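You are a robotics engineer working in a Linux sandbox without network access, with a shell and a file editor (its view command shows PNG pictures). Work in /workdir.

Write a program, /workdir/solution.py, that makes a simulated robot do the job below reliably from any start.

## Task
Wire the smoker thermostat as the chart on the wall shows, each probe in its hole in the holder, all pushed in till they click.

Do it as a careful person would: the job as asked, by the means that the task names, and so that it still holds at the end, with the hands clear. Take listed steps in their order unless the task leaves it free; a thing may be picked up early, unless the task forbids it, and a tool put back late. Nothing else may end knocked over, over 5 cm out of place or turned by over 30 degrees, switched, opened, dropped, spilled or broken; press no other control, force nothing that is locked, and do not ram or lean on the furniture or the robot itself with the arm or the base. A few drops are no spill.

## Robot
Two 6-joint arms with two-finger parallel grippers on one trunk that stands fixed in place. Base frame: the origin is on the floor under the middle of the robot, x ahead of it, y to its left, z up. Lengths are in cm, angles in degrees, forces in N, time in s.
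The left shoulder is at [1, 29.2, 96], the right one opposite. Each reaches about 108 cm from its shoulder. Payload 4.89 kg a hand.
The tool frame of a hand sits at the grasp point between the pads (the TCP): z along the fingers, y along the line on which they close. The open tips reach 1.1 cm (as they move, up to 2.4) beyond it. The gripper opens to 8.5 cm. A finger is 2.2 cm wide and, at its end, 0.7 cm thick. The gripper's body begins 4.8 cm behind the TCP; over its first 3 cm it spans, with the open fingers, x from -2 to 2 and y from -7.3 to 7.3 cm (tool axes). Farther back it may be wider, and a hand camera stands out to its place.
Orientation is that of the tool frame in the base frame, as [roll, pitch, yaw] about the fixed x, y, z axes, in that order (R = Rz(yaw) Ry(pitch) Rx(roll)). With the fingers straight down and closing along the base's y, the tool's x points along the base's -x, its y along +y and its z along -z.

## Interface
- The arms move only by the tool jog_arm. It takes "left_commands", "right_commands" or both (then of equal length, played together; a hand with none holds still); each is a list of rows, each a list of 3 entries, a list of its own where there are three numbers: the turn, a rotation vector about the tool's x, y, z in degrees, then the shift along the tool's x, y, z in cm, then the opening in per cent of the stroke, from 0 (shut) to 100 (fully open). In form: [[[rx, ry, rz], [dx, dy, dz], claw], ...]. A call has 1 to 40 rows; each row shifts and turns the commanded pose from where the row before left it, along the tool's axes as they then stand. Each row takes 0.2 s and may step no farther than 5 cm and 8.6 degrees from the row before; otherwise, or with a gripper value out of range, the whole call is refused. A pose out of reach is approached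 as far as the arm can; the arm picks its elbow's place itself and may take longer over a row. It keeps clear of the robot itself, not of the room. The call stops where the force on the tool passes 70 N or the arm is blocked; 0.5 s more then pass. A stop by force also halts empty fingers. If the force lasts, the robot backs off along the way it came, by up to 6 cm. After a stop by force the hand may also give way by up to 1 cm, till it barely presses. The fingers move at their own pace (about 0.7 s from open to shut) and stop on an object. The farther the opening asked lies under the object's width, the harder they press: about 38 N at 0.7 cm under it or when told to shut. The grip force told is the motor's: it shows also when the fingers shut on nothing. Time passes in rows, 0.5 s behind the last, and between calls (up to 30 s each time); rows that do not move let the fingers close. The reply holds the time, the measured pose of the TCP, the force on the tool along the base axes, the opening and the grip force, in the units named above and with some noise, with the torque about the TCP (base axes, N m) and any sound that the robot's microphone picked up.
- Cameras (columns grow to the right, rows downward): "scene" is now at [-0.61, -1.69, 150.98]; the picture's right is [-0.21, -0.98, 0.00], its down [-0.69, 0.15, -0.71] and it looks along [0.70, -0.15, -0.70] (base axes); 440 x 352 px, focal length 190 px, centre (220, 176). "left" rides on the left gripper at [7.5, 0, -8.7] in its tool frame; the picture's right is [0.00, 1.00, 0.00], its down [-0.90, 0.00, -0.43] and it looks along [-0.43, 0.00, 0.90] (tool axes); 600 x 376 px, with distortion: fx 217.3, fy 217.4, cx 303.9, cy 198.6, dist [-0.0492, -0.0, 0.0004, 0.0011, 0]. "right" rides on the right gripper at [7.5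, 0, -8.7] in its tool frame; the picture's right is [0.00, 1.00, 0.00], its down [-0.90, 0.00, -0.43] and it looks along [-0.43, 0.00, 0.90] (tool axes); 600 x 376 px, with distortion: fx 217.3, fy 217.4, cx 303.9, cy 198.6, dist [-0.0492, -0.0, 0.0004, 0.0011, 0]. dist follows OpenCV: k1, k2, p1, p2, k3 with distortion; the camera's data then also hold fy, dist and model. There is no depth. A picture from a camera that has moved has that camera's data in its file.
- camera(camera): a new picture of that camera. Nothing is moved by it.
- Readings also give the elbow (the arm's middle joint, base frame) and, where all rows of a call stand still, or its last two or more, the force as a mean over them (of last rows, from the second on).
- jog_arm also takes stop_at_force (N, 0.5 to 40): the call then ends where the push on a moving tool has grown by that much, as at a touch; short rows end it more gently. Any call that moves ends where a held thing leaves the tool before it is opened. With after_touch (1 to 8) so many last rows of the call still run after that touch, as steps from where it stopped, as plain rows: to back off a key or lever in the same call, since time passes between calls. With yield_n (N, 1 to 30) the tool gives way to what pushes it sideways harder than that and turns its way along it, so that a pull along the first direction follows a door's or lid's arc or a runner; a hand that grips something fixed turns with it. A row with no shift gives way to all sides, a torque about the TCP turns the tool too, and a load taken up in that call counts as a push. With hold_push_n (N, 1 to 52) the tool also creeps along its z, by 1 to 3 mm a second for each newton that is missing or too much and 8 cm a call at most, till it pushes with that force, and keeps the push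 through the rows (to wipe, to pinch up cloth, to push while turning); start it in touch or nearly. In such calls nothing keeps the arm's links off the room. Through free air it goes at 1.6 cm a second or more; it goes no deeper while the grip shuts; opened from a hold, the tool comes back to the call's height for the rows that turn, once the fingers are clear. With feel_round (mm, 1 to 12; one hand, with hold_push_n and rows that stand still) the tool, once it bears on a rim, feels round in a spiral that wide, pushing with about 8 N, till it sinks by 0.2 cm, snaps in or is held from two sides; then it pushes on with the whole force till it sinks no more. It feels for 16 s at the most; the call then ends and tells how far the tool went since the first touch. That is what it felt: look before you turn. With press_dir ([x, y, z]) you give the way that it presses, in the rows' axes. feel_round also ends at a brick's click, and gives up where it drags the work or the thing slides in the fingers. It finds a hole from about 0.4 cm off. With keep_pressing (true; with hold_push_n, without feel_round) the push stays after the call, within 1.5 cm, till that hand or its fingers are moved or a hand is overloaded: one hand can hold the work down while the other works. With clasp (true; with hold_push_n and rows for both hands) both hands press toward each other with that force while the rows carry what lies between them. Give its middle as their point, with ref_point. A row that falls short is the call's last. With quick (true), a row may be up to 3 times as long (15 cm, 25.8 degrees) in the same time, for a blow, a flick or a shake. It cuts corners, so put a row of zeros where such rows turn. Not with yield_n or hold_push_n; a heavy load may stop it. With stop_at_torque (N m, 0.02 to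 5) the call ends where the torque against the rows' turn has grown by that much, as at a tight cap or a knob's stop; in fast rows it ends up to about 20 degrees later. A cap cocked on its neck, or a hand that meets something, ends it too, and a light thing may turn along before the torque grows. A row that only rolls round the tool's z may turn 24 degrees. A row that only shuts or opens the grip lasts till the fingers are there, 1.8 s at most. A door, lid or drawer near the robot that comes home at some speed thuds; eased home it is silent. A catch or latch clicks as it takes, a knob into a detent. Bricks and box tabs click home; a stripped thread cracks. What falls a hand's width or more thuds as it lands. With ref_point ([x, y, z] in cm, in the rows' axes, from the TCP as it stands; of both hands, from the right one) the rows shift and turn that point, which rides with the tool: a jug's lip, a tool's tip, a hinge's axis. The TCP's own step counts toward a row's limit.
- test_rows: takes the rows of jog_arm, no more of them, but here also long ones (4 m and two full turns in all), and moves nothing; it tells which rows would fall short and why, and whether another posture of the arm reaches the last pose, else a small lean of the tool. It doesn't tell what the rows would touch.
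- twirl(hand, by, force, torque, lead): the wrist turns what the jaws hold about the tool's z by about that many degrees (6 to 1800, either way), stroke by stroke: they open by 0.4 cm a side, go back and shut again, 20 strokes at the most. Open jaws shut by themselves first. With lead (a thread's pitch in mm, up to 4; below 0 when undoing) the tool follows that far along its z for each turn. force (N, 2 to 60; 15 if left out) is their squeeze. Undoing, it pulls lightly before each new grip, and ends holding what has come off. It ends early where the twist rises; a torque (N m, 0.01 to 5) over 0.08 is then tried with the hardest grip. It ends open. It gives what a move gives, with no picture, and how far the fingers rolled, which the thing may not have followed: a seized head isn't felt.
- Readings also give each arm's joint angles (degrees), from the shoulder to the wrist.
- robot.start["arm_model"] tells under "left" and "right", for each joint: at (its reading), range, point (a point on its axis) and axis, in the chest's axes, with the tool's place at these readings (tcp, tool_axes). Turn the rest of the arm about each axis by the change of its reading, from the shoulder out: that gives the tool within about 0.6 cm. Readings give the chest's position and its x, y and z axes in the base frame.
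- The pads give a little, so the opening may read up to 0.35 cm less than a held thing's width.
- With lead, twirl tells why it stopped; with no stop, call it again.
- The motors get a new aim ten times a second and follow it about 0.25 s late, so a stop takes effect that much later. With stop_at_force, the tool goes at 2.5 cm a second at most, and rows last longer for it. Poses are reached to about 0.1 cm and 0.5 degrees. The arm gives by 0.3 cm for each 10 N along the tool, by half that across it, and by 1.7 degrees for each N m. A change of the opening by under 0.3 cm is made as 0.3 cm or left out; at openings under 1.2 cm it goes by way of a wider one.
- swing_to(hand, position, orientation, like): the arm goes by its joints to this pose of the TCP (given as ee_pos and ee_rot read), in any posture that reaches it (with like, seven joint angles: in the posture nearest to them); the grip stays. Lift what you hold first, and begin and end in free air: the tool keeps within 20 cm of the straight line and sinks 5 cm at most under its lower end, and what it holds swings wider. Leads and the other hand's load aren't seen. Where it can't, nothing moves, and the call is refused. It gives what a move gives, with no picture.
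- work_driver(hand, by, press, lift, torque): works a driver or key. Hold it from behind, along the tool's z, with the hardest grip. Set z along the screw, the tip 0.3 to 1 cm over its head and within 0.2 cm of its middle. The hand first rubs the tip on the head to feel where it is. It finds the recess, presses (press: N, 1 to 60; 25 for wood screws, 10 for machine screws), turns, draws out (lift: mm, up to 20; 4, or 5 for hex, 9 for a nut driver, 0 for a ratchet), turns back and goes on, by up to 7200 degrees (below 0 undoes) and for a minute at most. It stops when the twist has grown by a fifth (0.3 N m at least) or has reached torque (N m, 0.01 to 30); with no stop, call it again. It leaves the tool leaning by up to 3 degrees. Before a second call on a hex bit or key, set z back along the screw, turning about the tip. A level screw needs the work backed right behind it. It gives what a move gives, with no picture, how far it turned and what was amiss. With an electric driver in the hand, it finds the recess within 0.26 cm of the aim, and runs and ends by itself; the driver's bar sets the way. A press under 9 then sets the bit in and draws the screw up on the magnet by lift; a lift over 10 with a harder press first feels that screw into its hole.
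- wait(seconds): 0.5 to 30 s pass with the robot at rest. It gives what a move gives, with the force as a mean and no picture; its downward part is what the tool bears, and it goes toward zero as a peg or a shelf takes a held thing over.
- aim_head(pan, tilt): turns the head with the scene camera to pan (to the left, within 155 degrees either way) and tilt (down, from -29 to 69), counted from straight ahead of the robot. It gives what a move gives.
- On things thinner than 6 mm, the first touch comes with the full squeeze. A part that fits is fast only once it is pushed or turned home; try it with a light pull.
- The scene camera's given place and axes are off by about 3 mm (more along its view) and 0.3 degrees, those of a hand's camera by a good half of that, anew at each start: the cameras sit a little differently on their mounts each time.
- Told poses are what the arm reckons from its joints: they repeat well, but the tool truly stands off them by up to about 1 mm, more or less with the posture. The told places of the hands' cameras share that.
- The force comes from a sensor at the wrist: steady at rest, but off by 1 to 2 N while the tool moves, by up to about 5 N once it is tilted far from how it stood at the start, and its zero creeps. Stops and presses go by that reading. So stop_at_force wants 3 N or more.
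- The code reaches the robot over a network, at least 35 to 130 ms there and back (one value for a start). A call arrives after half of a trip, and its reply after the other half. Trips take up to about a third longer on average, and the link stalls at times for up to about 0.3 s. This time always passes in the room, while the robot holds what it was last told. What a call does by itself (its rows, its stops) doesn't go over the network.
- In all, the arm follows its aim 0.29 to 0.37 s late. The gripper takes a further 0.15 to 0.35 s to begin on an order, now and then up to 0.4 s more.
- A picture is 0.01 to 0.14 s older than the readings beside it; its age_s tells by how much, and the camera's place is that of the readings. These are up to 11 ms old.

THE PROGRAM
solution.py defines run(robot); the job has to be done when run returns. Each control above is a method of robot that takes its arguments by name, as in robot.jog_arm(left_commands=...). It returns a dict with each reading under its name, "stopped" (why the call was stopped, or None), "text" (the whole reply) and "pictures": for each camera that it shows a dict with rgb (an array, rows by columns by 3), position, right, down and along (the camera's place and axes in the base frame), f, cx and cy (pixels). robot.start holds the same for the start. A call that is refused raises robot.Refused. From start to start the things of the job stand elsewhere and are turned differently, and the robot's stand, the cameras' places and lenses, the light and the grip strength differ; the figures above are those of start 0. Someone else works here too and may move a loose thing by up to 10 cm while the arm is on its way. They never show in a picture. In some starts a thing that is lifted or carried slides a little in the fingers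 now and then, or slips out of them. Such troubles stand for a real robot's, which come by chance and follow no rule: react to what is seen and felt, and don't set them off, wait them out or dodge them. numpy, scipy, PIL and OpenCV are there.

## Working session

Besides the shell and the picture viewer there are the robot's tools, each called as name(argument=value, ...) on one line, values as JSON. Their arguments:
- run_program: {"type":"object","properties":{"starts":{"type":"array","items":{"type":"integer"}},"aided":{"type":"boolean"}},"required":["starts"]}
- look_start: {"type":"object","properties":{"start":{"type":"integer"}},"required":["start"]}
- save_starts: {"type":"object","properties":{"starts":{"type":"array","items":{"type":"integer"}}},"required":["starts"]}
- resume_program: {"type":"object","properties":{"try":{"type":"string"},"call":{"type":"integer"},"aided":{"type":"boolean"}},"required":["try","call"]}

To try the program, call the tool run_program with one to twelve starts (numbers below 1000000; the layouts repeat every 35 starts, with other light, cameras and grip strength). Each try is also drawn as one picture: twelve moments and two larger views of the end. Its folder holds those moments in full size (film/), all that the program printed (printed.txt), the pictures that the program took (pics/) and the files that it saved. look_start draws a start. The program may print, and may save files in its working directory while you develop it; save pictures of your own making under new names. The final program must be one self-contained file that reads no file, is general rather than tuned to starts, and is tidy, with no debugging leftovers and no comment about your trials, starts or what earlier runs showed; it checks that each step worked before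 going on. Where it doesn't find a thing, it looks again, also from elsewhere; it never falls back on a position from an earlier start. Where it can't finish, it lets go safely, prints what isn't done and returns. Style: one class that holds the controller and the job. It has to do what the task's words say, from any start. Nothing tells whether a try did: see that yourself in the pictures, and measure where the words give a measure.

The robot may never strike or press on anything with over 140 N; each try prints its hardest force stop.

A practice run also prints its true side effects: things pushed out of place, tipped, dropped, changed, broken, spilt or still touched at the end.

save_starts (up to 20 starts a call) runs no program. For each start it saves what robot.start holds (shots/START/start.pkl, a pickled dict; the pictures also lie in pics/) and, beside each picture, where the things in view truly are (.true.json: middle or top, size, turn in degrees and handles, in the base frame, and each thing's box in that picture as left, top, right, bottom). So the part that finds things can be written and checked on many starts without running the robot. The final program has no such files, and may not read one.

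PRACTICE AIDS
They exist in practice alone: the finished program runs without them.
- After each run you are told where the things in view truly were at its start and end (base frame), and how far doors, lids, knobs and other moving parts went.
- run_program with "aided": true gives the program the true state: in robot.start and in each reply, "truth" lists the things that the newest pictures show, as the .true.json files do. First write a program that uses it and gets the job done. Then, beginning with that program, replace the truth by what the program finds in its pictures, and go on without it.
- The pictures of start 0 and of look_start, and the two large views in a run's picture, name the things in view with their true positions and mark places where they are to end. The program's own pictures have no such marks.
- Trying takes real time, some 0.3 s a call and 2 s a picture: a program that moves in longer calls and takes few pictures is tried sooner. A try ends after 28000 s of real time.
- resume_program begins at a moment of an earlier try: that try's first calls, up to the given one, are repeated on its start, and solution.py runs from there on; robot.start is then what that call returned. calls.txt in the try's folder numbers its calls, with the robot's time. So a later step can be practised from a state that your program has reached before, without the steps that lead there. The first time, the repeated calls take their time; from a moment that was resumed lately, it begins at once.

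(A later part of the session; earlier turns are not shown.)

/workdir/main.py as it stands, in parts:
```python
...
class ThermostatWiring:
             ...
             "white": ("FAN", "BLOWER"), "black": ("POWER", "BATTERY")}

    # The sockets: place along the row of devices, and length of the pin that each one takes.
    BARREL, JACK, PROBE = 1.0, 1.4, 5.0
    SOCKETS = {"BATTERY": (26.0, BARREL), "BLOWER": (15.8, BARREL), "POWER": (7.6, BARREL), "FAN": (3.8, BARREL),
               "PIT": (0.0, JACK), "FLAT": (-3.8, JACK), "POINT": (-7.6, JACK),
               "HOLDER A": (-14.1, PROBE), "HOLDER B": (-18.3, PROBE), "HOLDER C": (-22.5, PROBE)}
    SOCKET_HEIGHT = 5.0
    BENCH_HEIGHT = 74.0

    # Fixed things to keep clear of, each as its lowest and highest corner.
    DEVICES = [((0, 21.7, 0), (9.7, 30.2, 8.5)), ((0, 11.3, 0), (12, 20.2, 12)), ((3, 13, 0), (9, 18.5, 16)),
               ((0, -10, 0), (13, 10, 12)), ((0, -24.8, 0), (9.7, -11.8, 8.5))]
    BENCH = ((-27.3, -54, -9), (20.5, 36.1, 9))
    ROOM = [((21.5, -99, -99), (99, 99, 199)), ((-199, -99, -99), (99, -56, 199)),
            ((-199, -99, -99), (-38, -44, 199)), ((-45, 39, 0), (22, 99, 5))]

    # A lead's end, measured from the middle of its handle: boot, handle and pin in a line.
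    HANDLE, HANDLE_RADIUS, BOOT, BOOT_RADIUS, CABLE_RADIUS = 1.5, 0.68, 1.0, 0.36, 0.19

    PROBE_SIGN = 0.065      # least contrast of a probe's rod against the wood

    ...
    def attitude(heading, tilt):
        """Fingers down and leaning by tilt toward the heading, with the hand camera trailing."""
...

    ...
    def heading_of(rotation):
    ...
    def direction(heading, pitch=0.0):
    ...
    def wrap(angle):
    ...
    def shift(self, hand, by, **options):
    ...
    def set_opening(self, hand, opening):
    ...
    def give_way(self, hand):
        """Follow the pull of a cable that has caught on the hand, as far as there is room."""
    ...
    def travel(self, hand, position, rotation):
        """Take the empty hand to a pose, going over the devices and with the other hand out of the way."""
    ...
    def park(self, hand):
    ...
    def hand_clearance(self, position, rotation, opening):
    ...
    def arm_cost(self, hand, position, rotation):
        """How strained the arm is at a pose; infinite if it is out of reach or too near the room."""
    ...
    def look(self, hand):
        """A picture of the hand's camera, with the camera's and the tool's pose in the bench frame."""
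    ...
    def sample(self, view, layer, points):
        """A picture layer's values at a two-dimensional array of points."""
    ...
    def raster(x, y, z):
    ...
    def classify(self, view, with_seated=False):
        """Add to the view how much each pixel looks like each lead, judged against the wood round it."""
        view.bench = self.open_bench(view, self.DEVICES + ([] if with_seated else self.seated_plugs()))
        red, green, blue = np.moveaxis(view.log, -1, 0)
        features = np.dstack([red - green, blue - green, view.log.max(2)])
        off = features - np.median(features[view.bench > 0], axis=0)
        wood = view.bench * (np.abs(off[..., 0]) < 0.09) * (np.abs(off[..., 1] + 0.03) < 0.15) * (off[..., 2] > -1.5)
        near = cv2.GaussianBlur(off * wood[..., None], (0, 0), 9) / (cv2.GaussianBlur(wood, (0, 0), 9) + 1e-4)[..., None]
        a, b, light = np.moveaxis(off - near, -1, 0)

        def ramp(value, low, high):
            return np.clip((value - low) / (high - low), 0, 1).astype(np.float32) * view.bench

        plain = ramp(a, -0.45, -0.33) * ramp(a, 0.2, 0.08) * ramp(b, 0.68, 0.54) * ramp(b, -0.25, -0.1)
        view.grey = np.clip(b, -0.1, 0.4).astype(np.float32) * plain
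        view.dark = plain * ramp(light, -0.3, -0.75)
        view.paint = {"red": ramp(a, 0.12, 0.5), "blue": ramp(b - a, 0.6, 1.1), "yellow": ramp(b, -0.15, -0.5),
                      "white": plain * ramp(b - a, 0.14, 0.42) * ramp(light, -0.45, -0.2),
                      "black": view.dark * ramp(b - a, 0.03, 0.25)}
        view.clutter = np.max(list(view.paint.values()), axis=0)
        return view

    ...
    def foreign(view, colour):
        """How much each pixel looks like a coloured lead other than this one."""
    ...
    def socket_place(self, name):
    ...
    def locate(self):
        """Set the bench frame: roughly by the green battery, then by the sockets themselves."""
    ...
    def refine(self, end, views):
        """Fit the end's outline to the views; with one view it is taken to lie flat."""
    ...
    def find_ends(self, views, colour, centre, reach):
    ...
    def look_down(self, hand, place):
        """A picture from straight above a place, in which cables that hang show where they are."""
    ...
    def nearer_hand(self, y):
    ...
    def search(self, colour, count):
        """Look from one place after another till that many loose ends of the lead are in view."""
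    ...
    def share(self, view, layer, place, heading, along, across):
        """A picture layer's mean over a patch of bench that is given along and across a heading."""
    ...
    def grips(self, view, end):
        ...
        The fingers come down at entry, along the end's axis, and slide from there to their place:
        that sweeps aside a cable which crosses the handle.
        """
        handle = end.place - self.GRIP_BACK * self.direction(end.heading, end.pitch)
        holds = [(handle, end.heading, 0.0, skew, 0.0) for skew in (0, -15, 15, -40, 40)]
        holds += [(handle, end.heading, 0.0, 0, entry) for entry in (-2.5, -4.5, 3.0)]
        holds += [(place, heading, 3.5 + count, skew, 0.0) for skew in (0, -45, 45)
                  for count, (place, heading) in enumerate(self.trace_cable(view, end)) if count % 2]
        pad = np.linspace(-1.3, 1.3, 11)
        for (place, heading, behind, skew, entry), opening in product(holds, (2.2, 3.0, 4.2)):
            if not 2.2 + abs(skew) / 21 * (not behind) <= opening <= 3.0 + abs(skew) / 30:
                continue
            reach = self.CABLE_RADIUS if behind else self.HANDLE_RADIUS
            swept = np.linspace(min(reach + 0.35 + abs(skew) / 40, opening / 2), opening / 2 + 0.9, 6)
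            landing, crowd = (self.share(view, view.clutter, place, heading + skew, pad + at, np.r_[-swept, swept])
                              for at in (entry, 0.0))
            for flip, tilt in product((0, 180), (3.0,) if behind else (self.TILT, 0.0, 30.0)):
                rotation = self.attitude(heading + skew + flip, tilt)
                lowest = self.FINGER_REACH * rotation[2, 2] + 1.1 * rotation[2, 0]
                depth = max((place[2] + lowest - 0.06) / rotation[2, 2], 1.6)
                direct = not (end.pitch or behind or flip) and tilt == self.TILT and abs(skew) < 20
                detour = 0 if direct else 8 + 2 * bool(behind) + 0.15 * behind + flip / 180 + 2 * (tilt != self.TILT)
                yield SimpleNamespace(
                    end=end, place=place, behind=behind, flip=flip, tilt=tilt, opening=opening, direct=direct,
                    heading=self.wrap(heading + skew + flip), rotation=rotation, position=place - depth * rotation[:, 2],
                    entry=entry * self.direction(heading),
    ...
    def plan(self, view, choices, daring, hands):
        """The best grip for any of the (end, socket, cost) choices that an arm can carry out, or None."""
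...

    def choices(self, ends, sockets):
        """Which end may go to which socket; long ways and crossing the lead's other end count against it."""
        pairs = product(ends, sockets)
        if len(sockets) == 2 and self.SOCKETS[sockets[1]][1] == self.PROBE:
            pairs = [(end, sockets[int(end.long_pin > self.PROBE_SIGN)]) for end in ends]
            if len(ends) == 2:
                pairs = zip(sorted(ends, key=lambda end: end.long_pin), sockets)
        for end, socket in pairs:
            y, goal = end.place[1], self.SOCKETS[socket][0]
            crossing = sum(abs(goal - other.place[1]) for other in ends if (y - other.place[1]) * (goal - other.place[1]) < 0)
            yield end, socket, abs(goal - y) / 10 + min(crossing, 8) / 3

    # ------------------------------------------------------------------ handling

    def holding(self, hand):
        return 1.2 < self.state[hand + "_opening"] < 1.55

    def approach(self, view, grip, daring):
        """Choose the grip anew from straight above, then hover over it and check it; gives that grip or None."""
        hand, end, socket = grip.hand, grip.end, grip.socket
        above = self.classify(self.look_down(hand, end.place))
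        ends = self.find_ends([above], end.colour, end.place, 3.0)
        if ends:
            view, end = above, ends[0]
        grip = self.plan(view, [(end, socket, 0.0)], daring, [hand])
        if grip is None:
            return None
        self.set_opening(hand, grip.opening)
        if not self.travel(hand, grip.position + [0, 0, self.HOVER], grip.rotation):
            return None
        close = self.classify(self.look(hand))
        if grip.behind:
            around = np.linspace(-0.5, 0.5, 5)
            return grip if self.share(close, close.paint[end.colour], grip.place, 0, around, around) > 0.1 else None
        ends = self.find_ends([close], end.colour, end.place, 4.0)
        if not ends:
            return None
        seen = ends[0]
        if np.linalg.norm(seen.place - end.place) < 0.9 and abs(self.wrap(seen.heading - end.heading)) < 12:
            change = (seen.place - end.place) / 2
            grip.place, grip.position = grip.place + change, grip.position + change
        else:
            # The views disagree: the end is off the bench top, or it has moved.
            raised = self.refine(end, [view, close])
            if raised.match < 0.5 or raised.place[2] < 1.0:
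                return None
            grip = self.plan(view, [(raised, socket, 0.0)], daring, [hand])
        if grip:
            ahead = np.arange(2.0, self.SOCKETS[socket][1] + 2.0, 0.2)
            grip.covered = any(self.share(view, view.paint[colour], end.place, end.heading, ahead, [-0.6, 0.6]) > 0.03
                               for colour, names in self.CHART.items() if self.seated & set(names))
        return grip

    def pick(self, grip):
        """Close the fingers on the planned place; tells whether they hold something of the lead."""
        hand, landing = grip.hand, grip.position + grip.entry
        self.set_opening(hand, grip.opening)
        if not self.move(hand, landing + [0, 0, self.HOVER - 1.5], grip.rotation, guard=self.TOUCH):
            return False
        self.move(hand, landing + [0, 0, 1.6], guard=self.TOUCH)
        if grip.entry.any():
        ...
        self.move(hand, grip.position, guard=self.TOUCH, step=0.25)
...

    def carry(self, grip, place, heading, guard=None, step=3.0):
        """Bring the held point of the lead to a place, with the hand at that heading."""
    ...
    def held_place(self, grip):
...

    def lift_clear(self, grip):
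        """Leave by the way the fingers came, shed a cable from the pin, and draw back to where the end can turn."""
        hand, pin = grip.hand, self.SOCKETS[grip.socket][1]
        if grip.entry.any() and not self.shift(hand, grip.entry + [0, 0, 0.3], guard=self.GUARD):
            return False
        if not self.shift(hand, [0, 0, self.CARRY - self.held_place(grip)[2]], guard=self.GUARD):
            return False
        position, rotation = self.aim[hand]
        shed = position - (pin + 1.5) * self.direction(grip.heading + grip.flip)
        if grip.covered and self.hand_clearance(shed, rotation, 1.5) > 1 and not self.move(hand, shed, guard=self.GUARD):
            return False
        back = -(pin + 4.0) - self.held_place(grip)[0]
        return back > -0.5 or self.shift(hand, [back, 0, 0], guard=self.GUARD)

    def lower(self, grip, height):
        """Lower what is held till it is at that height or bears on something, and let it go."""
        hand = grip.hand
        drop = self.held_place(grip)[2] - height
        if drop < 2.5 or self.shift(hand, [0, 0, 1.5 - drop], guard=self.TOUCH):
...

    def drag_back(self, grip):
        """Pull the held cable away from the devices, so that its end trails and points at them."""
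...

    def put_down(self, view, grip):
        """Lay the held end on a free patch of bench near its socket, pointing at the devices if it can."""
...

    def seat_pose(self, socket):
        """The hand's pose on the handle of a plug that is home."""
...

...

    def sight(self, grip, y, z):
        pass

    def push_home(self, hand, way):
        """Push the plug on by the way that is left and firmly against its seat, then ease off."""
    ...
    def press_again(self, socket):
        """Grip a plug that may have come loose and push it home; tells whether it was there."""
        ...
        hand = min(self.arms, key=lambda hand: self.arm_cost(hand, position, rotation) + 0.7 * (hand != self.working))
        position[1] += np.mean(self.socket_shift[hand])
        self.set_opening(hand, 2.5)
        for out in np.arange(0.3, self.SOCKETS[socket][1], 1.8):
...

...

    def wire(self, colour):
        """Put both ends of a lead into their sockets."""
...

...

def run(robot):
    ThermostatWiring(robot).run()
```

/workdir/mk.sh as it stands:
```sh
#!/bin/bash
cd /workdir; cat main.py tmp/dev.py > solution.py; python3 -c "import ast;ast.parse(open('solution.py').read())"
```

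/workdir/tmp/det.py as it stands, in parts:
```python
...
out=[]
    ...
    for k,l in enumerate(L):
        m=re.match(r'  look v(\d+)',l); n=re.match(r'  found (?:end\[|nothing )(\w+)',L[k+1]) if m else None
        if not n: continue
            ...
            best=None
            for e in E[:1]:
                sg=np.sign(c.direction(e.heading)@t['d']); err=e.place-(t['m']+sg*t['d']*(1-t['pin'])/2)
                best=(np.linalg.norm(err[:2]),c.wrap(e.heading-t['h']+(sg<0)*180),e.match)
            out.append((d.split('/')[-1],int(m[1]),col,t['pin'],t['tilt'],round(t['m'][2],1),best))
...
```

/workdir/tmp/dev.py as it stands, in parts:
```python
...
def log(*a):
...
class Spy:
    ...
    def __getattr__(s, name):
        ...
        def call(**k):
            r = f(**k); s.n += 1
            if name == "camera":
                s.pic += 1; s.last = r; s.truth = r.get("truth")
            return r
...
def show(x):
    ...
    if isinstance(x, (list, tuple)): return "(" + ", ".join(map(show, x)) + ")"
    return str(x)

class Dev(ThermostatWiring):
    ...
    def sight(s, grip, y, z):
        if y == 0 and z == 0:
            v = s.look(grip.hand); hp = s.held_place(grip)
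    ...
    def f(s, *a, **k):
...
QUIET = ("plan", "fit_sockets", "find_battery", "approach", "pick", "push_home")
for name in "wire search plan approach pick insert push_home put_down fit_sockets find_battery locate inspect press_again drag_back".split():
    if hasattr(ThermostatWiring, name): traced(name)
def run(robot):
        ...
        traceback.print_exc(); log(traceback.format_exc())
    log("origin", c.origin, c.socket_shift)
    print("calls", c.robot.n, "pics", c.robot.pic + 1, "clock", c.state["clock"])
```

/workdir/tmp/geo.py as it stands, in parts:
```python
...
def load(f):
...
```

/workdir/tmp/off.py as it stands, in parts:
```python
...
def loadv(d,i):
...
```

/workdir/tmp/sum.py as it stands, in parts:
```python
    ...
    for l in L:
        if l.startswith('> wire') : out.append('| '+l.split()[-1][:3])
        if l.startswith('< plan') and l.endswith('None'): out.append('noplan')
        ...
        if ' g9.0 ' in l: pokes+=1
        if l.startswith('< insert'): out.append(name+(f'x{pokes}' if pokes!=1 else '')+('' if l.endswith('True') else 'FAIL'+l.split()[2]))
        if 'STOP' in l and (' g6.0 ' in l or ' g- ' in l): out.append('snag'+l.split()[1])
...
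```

View /workdir/tmp/a.png

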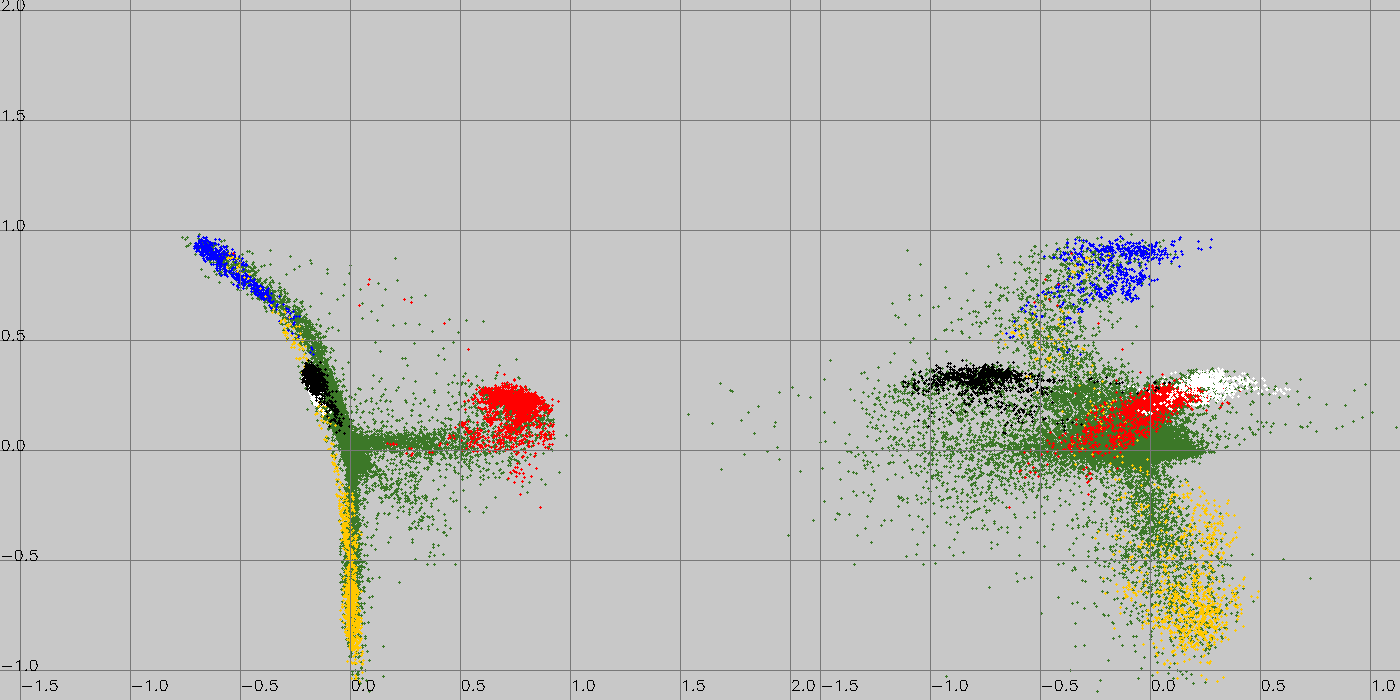

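```bash
cd /workdir; python3 - <<'E'
s=open('main.py').read()
def rep(a,b):
    global s
    assert s.count(a)==1,(s.count(a),a)
    s=s.replace(a,b)
def between(a,b,new):
    global s
    i=s.index(a); j=s.index(b,i); s=s[:i]+new+s[j:]

rep('''"yellow": ramp(b, -0.15, -0.5),
                      "white": plain * ramp(b - a, 0.14, 0.42) * ramp(light, -0.45, -0.2),
                      "black": view.dark * ramp(b - a, 0.03, 0.25)}
''','''"yellow": ramp(b, -0.1, -0.42),
                      "white": plain * ramp(b - a, 0.14, 0.42) * ramp(light, -0.35, -0.12),
                      "black": np.maximum(view.dark * ramp(b - a, 0.03, 0.25), sheen)}
''')
rep('''        view.paint = {"red"''','''        sheen = plain * ramp(b - a, 0.3, 0.42) * ramp(light, -0.1, -0.3)
        view.paint = {"red"''')

rep('''        pad = np.linspace(-1.3, 1.3, 11)
''','''        pad, foreign = np.linspace(-1.3, 1.3, 11), self.foreign(view, end.colour)
''')
rep('''                              for at in (entry, 0.0))
''','''                              for at in (entry, 0.0))
            landing += self.share(view, foreign, place, heading + skew, pad + entry, np.linspace(-1, 1, 9))
''')

between('''    def choices(self, ends, sockets):''','''    # ------------------------------------------------------------------ handling''','''    def choices(self, ends, sockets):
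        """Each end with its socket and a cost: for a long way, and for laying its cable over the other end."""
        if len(sockets) == 1:
            pairs = product(ends, sockets)
        elif self.SOCKETS[sockets[1]][1] != self.PROBE:
            pairs = zip(sorted(ends, key=lambda end: end.place[1]), sockets)
        elif len(ends) == 2:
            pairs = zip(sorted(ends, key=lambda end: end.long_pin), sockets)
        else:
            pairs = [(end, sockets[int(end.long_pin > self.PROBE_SIGN)]) for end in ends]
        choices = []
        for end, socket in pairs:
            y, goal = end.place[1], self.SOCKETS[socket][0]
            gaps = [np.sign(y - other.place[1]) * (goal - other.place[1]) for other in ends if other is not end]
            choices.append((end, socket, abs(goal - y) / 10 + sum(0.6 * np.clip(6 - gap, 0, 15) for gap in gaps)))
        return choices

''')

between('''    def approach(self, view, grip, daring):''','''    def pick(self, grip):''','''    def approach(self, view, grip, daring):
        """Choose the grip anew from straight above, then hover over it and check it; gives that grip or None."""
        hand, end, socket = grip.hand, grip.end, grip.socket
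        above = self.classify(self.look_down(hand, end.place))
        ends = self.find_ends([above], end.colour, end.place, 3.0)
        if ends:
            view, end = above, ends[0]
        grip = self.plan(view, [(end, socket, 0.0)], daring, [hand])
        if grip is None:
            return None
        self.set_opening(hand, grip.opening)
        if not self.travel(hand, grip.position + [0, 0, self.HOVER], grip.rotation):
            return None
        checked = self.check_grip(view, self.classify(self.look(hand)), grip, daring)
        # An end that is half hidden may never pass the check, so after some failures the fingers try it anyway.
        grip = checked or (grip if daring else None)
        if grip:
            ahead = np.arange(2.2, self.SOCKETS[socket][1] + 2.0, 0.3)
            grip.covered = any(self.share(view, view.clutter, end.place, end.heading, along, [-0.9, -0.7, 0.7, 0.9]) > 0.3
                               for along in ahead)
        return grip

    def check_grip(self, view, close, grip, daring):
        """The grip as a close view bears it out or corrects it, or None."""
        end = grip.end
        if grip.behind:
            around = np.linspace(-0.5, 0.5, 5)
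            return grip if self.share(close, close.paint[end.colour], grip.place, 0, around, around) > 0.1 else None
        ends = self.find_ends([close], end.colour, end.place, 4.0)
        if not ends:
            return None
        seen = min(ends, key=lambda seen: np.linalg.norm(seen.place - end.place))
        if np.linalg.norm(seen.place - end.place) < 0.9 and abs(self.wrap(seen.heading - end.heading)) < 12:
            change = (seen.place - end.place) / 2
            grip.place, grip.position = grip.place + change, grip.position + change
            return grip
        # The views disagree: the end is off the bench top, or it has moved.
        raised = self.refine(end, [view, close])
        if raised.match < 0.5 or raised.place[2] < 1.0:
            return None
        return self.plan(view, [(raised, grip.socket, 0.0)], daring, [grip.hand])

''')

between('''    def lift_clear(self, grip):''','''    def lower(self, grip, height):''','''    def lift_clear(self, grip):
        """Slip the end out from under any cable that crosses it, lift it, and draw back to where it can turn."""
        hand, pin = grip.hand, self.SOCKETS[grip.socket][1]
        ahead = self.direction(grip.heading + grip.flip)
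        slip = -max(pin + 3.0, -grip.entry @ ahead) * ahead if grip.covered or grip.entry @ ahead < 0 else grip.entry
        grip.covered, grip.entry = False, np.zeros(3)
        position, rotation = self.aim[hand]
        while np.linalg.norm(slip) > 1 and self.hand_clearance(position + slip, rotation, 1.5) < 0.5:
            slip = 0.7 * slip
        if np.linalg.norm(slip) > 1:
            if not (self.shift(hand, [0, 0, 0.25], guard=self.GUARD) and self.shift(hand, slip, guard=self.GUARD)):
                return False
        if not self.shift(hand, [0, 0, self.CARRY - self.held_place(grip)[2]], guard=self.GUARD):
            return False
        back = -(pin + 4.0) - self.held_place(grip)[0]
        return back > -0.5 or self.shift(hand, [back, 0, 0], guard=self.GUARD)

''')

between('''    def put_down(self, view, grip):''','''    def seat_pose(self, socket):''','''    def put_down(self, view, grip, y, scatter):
        """Lay the held end on a free patch of bench near that y, pointing at the devices if it can."""
        hand, pin = grip.hand, self.SOCKETS[grip.socket][1]
        heading = np.copysign(max(100.0, abs(grip.heading)), grip.heading) if grip.flip else 0.0
        rotation = self.attitude(heading, grip.tilt)
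        tether = [self.socket_place(name) for name in self.seated & set(self.CHART[grip.end.colour])]
        spots = []
        for x, dy in product(np.arange(-21, -pin - 5, 2.0), np.arange(-30, 31, 1.5)):
            spot = np.array([x, y + dy, self.HANDLE_RADIUS])
            if -38 < spot[1] < 33 and all(np.linalg.norm(spot - socket) < 25 for socket in tether):
                crowd = self.share(view, view.clutter, spot, heading + grip.flip, np.arange(-3, pin + 2, 0.3), np.arange(-3, 3, 0.3))
                spots.append((scatter * (60 * crowd + self.random.random()) + np.hypot(x + pin / 2 + 10, dy) / 5, spot))
        for _, spot in sorted(spots, key=lambda spot: spot[0]):
            position = spot - rotation @ grip.held
            if self.hand_clearance(position, rotation, 3.0) > 1 and self.arm_cost(hand, position, rotation) < 3:
                if not (self.lift_clear(grip) and self.carry(grip, np.array([*spot[:2], self.CARRY]), heading)):
                    self.give_way(hand)
                break
        self.lower(grip, self.HANDLE_RADIUS + 0.05)

    def let_go(self, view, grip, y, scatter=1.0):
        """Leave whatever the fingers hold where it will be easier to take."""
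        if grip.behind:
            self.drag_back(grip)
        elif self.state[grip.hand + "_opening"] > 0.1:
            self.put_down(view, grip, y, scatter)
        self.set_opening(grip.hand, 3.0)

''')

between('''    def seat_pose(self, socket):''','''    def sight(self, grip, y, z):''','''    def socket_aim(self, socket):
        """A socket's place, corrected sideways by where the last plugs went in."""
        return self.socket_place(socket) + [0, np.mean(self.socket_shifts[-3:] or 0.0), 0]

    def seat_pose(self, socket):
        """The hand's pose on the handle of a plug that is home."""
        rotation = self.attitude(0, self.TILT)
        return self.socket_aim(socket) - [self.HANDLE + self.GRIP_BACK, 0, 0] - 2.1 * rotation[:, 2], rotation

    def insert(self, grip):
        """Carry the held end to its socket, feel for the hole and push the end home; tells whether it clicked."""
        hand, (y, pin) = grip.hand, self.SOCKETS[grip.socket]
        # Where the held point is when the pin's tip is at the socket's mouth.
        mouth = self.socket_aim(grip.socket) - [self.GRIP_BACK + self.HANDLE + pin, 0, 0]
        arrived = self.lift_clear(grip) and self.carry(grip, np.array([mouth[0] - 2.3, mouth[1], self.CARRY]), 0)
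        grip.heading = self.heading_of(self.aim[hand][1])
        front, pushes = 1.0, 0
        for offset in self.SEARCH:
            line = mouth + [0, *offset]
            if not (arrived and pushes < 2 and self.holding(hand) and self.carry(grip, line - [0.9, 0, 0], 0)):
                return False
            self.sight(grip, *offset)
            self.clicked = False
            self.carry(grip, line + [1.7, 0, 0], 0, self.POKE, 0.15)
            depth = self.held_place(grip)[0] - mouth[0]
            if depth > front + 0.15:
                pushes += 1
                self.push_home(hand, front + pin - depth)
                if self.clicked:
                    self.socket_shifts.append(self.held_place(grip)[1] - y)
                    return True
            front = min(front, depth)
            self.shift(hand, [mouth[0] - 0.9 - self.held_place(grip)[0], 0, 0], guard=self.PUSH)
        return False

''')
rep('''        position[1] += np.mean(self.socket_shift[hand])
''','')

between('''    def wire(self, colour):''','''def run(robot):''','''    def take(self, view, choices, failures):
        """Pick up one of the ends, more freely after each failure; gives the grip or None."""
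        daring = 2.0 * max(0, failures - 1)
        grip = self.plan(view, choices, daring, list(self.arms))
        grip = grip and self.approach(view, grip, daring)
        return grip if grip and self.pick(grip) else None

    def make_room(self, colour):
        """Lay a lead's ends beyond the right end of the row, where no wired lead will hang over them."""
        for attempt in range(5):
            view, ends = self.search(colour, 2)
            choices = sorted(self.choices(ends, self.CHART[colour]), key=lambda choice: choice[0].place[1])
            left = [(choice, y) for choice, y in zip(choices, self.SIDING)
                    if choice[0].place[1] > y + 2.0 or choice[0].place[0] > -6.0]
            if not left:
                return
            choice, y = left[0]
            grip = self.take(view, [choice], attempt - 1)
            if grip:
                self.let_go(view, grip, y, scatter=0.05)
                if len(left) == 1 and not grip.behind:
                    return

    def wire(self, colour):
        """Put both ends of a lead into their sockets."""
        failures = 0
        while failures < 8:
            sockets = [name for name in self.CHART[colour] if name not in self.seated]
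            if not sockets:
                return
            view, ends = self.search(colour, len(sockets))
            grip = self.take(view, self.choices(ends, sockets), failures)
            if grip is None:
                failures += 1 if ends else 4
            elif grip.direct and self.insert(grip):
                self.set_opening(grip.hand, 2.5)
                self.seated.add(grip.socket)
                print(f"{colour} lead: clicked into {grip.socket}")
                failures = 0
            else:
                failures += 1
                self.let_go(view, grip, self.SOCKETS[grip.socket][0])

    def inspect(self):
        """Look at the plugs from above; gives the sockets at which the right colour doesn't show."""
        handle = self.raster(np.linspace(-2.8, -1.8, 6), np.linspace(-0.35, 0.35, 5), 0.3)
        unseen = set(self.seated)
        for y in (-15.0, 2.0, 20.0):
            view = self.classify(self.look_down(self.nearer_hand(y), np.array([-8.5, y, 0.0])), with_seated=True)
            unseen -= {name for colour, names in self.CHART.items() for name in names
                       if self.sample(view, view.paint[colour], self.socket_place(name) + handle).mean() > 0.4}
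        return unseen

    def run(self):
        try:
            self.locate()
            self.make_room("yellow")
            for _ in range(3):
                for colour in self.CHART:
                    self.wire(colour)
                unseen = self.inspect()
                doubtful, self.doubtful = self.doubtful | unseen, set()
                self.seated -= unseen & {name for name in self.SOCKETS if name in doubtful and not self.press_again(name)}
                if len(self.seated) == len(self.SOCKETS) and not self.doubtful:
                    break
        except (RuntimeError, self.robot.Refused) as trouble:
            print("stopped:", trouble)
        if self.working:
            self.park(self.working)
        missing = [f"{colour} lead in {name}" for colour, names in self.CHART.items() for name in names
                   if name not in self.seated]
        print("not done: " + ", ".join(missing) if missing else "all five leads are wired")


''')
rep('''    BENCH_HEIGHT = 74.0
''','''    BENCH_HEIGHT = 74.0
    SIDING = -35.0, -29.5   # where the two ends of a lead may wait, to the right of all sockets
''')
open('main.py','w').write(s)
d=open('tmp/dev.py').read()
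d=d.replace('c.socket_shift)','c.socket_shifts)').replace('"wire search plan','"make_room wire search plan').replace("if y == 0 and z == 0:","if z == 1.2:")
d=d.replace("    return str(x)\n","    return str(x)\n")
open('tmp/dev.py','w').write(d)
E
./mk.sh; python3 tmp/pv.py black 5 012_start5:46,47 012_start17:46,70 012_start0:56 012_start11:41 012_start2:97
```

```text
(no output)
```

View /workdir/tmp/a.png

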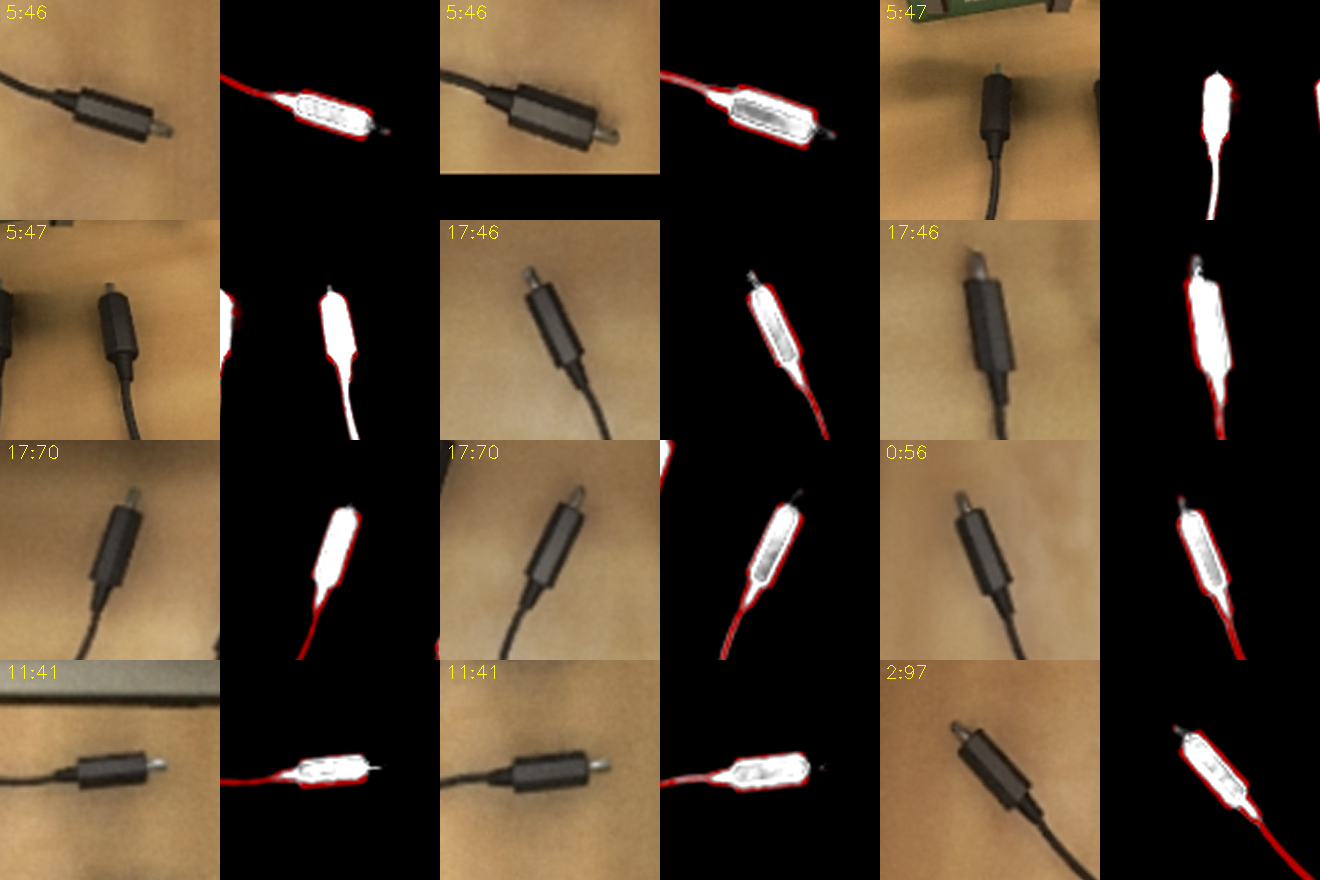

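```bash
cd /workdir; python3 - <<'E'
s=open('tmp/det.py').read()
s=s.replace("for e in E[:1]:","for e in sorted(E,key=lambda e:np.linalg.norm(np.cross(e.place-t['m'],t['d'])))[:1]:").replace("e.match)","e.match,e.heading)")
open('tmp/det.py','w').write(s)
d=open('tmp/dev.py').read()
d=d.replace("            r = f(**k); s.n += 1\n","            r = f(**k); s.n += 1\n            if s.n == 750: raise RuntimeError('dev limit')\n")
open('tmp/dev.py','w').write(d)
s=open('tmp/sum.py').read()
s=s.replace("        if l.startswith('> wire')","        if l.startswith('> make_room') : out.append('| room')\n        if l.startswith('> wire')").replace("f'x{pokes}' if pokes!=1","f'x{pokes}' if pokes!=2")
open('tmp/sum.py','w').write(s)
E
./mk.sh; python3 tmp/det.py main 012_start5 012_start11 012_start17 012_start0
python3 - <<'E'
import pickle,numpy as np
B=pickle.load(open('/workdir/tmp/det_main.pkl','rb'))
bad=lambda o:o is None or o[0]>0.7 or abs(o[1])>8 or o[2]<0.7 or abs(o[3])>100
for b in B:
    if bad(b[-1]): print(b[:-1],None if b[-1] is None else np.round(b[-1],2).tolist())
for col in('black','white','red','blue','yellow'):
    X=np.array([b[-1] for b in B if b[2]==col and b[-1]]); print(col,len(X),np.percentile(X[:,0],[50,95]).round(2),np.percentile(X[:,2],[5,50]).round(2))
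E
```

```text
301 missed 0 bad 5
('012_start0', 18, 'yellow', 1.4, 90, np.float64(0.7)) [0.85, 4.95, 0.76, -56.05]
('012_start0', 28, 'yellow', 1.4, 89, np.float64(0.7)) [3.41, 3.87, 0.72, -158.13]
('012_start0', 56, 'black', 1.0, 90, np.float64(0.7)) [0.4, -1.07, 0.67, -66.07]
('012_start17', 42, 'black', 1.0, 90, np.float64(0.7)) [0.45, -0.0, 0.68, 4.0]
('012_start17', 46, 'black', 1.0, 90, np.float64(0.7)) [0.34, 0.26, 0.65, 28.26]
('012_start17', 54, 'black', 1.0, 90, np.float64(0.7)) [0.45, 0.13, 0.67, -33.87]
('012_start17', 58, 'black', 1.0, 90, np.float64(0.7)) [0.4, -0.14, 0.7, 7.86]
('012_start17', 58, 'black', 1.0, 90, np.float64(0.7)) [0.2, 0.44, 0.67, 0.44]
('012_start17', 62, 'black', 1.0, 90, np.float64(0.7)) [0.48, 0.45, 0.67, -21.55]
('012_start17', 66, 'black', 1.0, 90, np.float64(0.7)) [0.33, 0.29, 0.69, -1.71]
('012_start17', 70, 'black', 1.0, 90, np.float64(0.7)) [0.4, 0.53, 0.67, -27.47]
('012_start17', 74, 'black', 1.0, 90, np.float64(0.7)) [6.33, -7.22, 0.74, 168.78]
('012_start17', 107, 'black', 1.0, 90, np.float64(0.7)) [6.37, -8.86, 0.74, 169.14]
('012_start17', 140, 'black', 1.0, 90, np.float64(0.7)) [0.84, 3.73, 0.7, 1.73]
('012_start17', 141, 'black', 1.0, 90, np.float64(0.7)) [0.69, -3.63, 0.64, -22.63]
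('012_start17', 144, 'black', 1.0, 90, np.float64(0.7)) [0.48, 0.46, 0.58, -12.54]
black 135 [0.3  0.45] [0.67 0.8 ]
white 36 [0.29 0.49] [0.75 0.91]
red 48 [0.37 0.53] [0.88 0.95]
blue 36 [0.26 0.46] [0.84 0.89]
yellow 46 [0.3  0.65] [0.72 0.94]
```

```bash
cd /workdir; python3 tmp/pv.py black 6 012_start17:74,107,140,141,144; python3 - <<'E'
import sys; sys.path[:0]=['/workdir/tmp']
from off import *
c,v=loadv('012_start17',74); c.classify(v)
for e in c.find_ends([v],'black',np.array([-10,26,0]),20): print(e)
E
```

```text
namespace(colour='black', place=array([-27.42,  22.83,   0.68]), heading=np.float64(-98.36553176280995), pitch=np.float64(0.0), match=np.float32(0.9619673), long_pin=0.0)
namespace(colour='black', place=array([-27.45,  28.87,   0.68]), heading=np.float64(94.72066645908819), pitch=np.float64(0.0), match=np.float32(0.9582216), long_pin=np.float32(0.010882266))
namespace(colour='black', place=array([-27.49,  19.25,   0.68]), heading=np.float64(-98.20039475012753), pitch=np.float64(0.0), match=np.float32(0.95289576), long_pin=0.0)
namespace(colour='black', place=array([-7.14, 26.49,  0.68]), heading=np.float64(-14.777417343023615), pitch=np.float64(0.0), match=np.float32(0.73353326), long_pin=np.float32(0.0049417466))
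```

View /workdir/tmp/a.png

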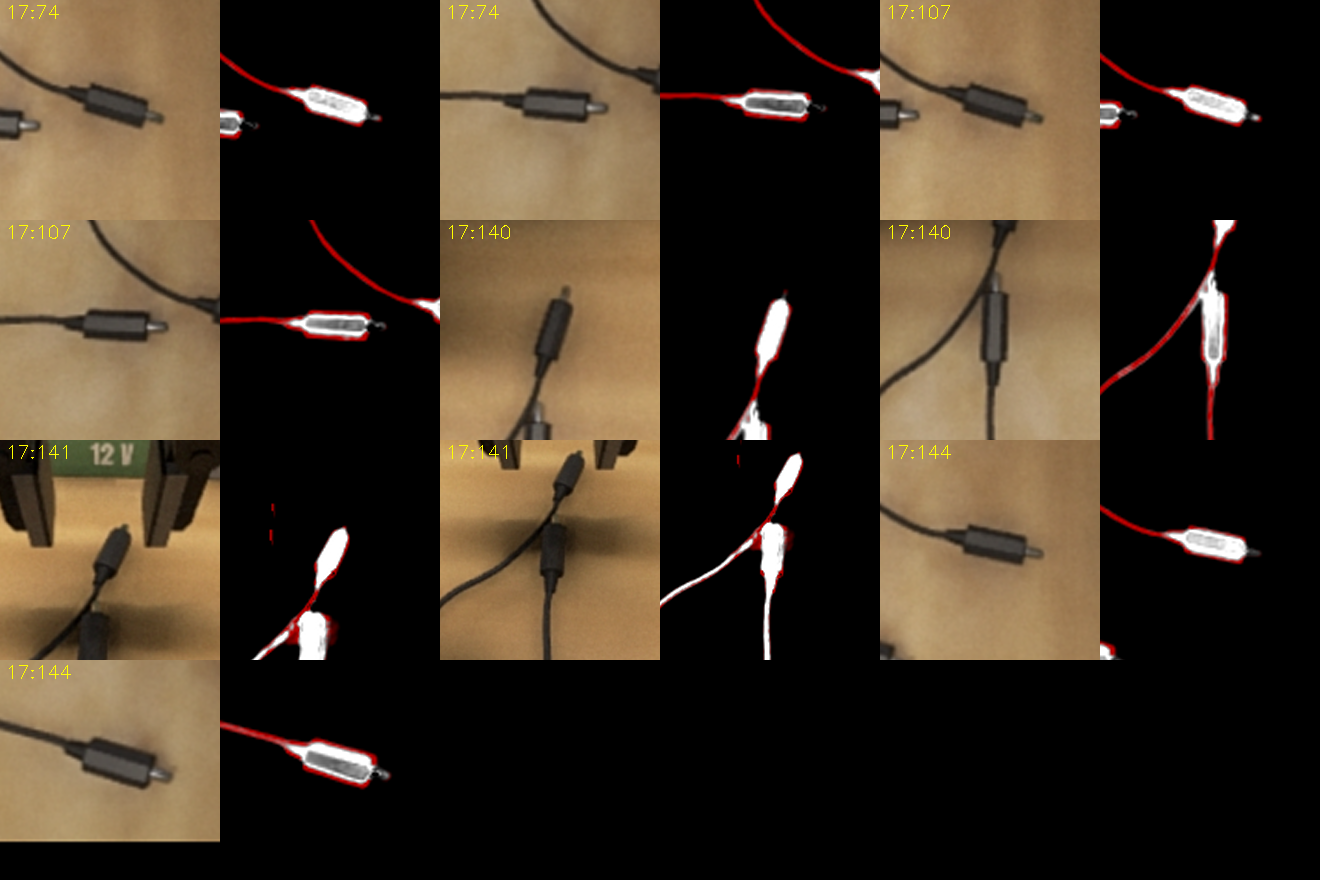

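```bash
cd /workdir; python3 - <<'E'
s=open('main.py').read()
a="sheen = plain * ramp(b - a, 0.3, 0.42) * ramp(light, -0.1, -0.3)"
assert a in s
s=s.replace(a,"sheen = ramp(b - a, 0.28, 0.4) * cv2.morphologyEx(view.dark, cv2.MORPH_CLOSE, np.ones((9, 9)))")
open('main.py','w').write(s)
E
python3 - <<'E'
import sys; sys.path[:0]=['/workdir/tmp']
from off import *
import cv2,re
ims=[]
for d in ['012_start17','012_start5','012_start0','012_start11','012_start2','012_start23']:
    L=open(f'runs/{d}/log.txt').read(); i=int(re.search(r'look v(\d+)',L[L.index(' black\n'):])[1])
    c,v=loadv(d,i)
    P=c.raster(np.arange(5,-33,-1/8),np.arange(50,-3,-1/8),0.0)
    im=c.sample(v,v.rgb[...,::-1].copy(),P); im=np.clip(im*(170/np.percentile(im,90)),0,255).astype(np.uint8)
    g=im[...,2].astype(float); 
    col=g[:,150:300].mean(1); e=np.argmin(np.diff(col[220:]))+220
    row=g[100:200].mean(0); l=np.argmax(np.diff(row[80:150]))+80
    print(d,'front',5-e/8,'left',50-l/8)
    ims.append(im)
cv2.imwrite('tmp/a.png',np.vstack([np.hstack(ims[:3]),np.hstack(ims[3:])]))
E
```

```text
012_start17 front -27.125 left 36.125
012_start5 front -27.25 left 36.625
012_start0 front -28.0 left 36.0
012_start11 front -27.25 left 36.5
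012_start2 front -27.375 left 36.75
012_start23 front -27.375 left 36.125
```

View /workdir/tmp/a.png

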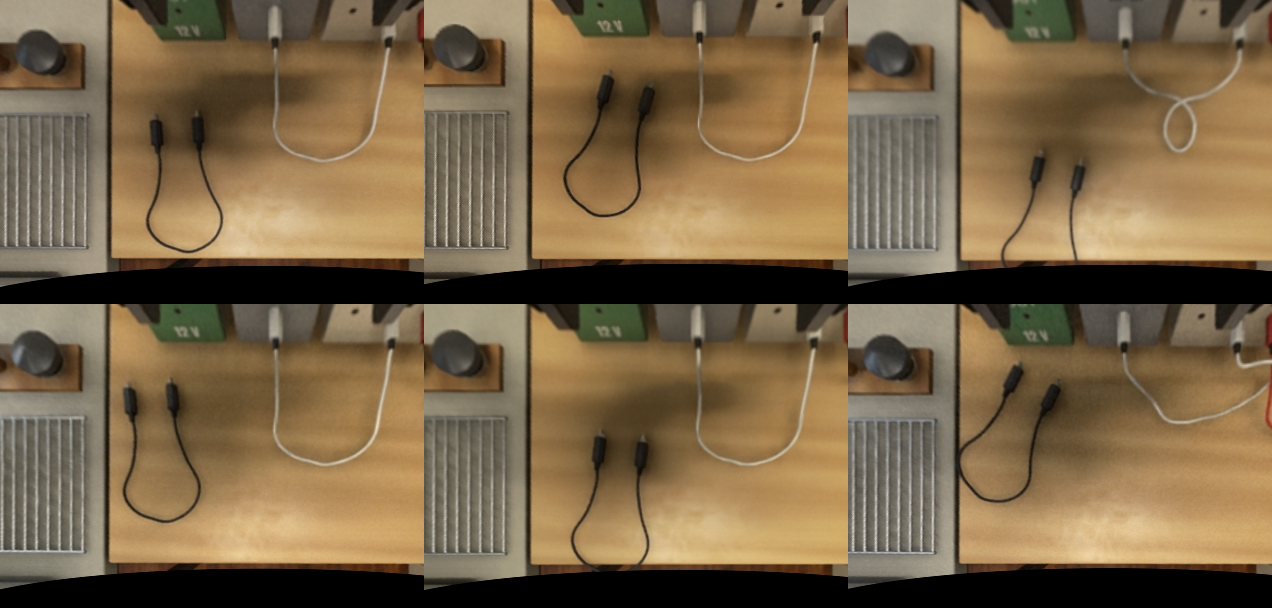

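```bash
cd /workdir; sed -i 's/BENCH = ((-27.3, -54, -9), (20.5, 36.1, 9))/BENCH = ((-26.3, -53, -9), (20.5, 35.3, 9))/; s/best \*= (free \& (flat\[:, 0\] > -29)).reshape(best.shape)/best *= (free \& (self.distance(flat, [self.BENCH]) < 0)).reshape(best.shape)/' main.py; grep -n "BENCH\]" main.py; ./mk.sh
```

```text
306:        seen = self.visible(view, points) & (self.distance(points, [self.BENCH]) < 0)
463:        best *= (free & (self.distance(flat, [self.BENCH]) < 0)).reshape(best.shape)
```

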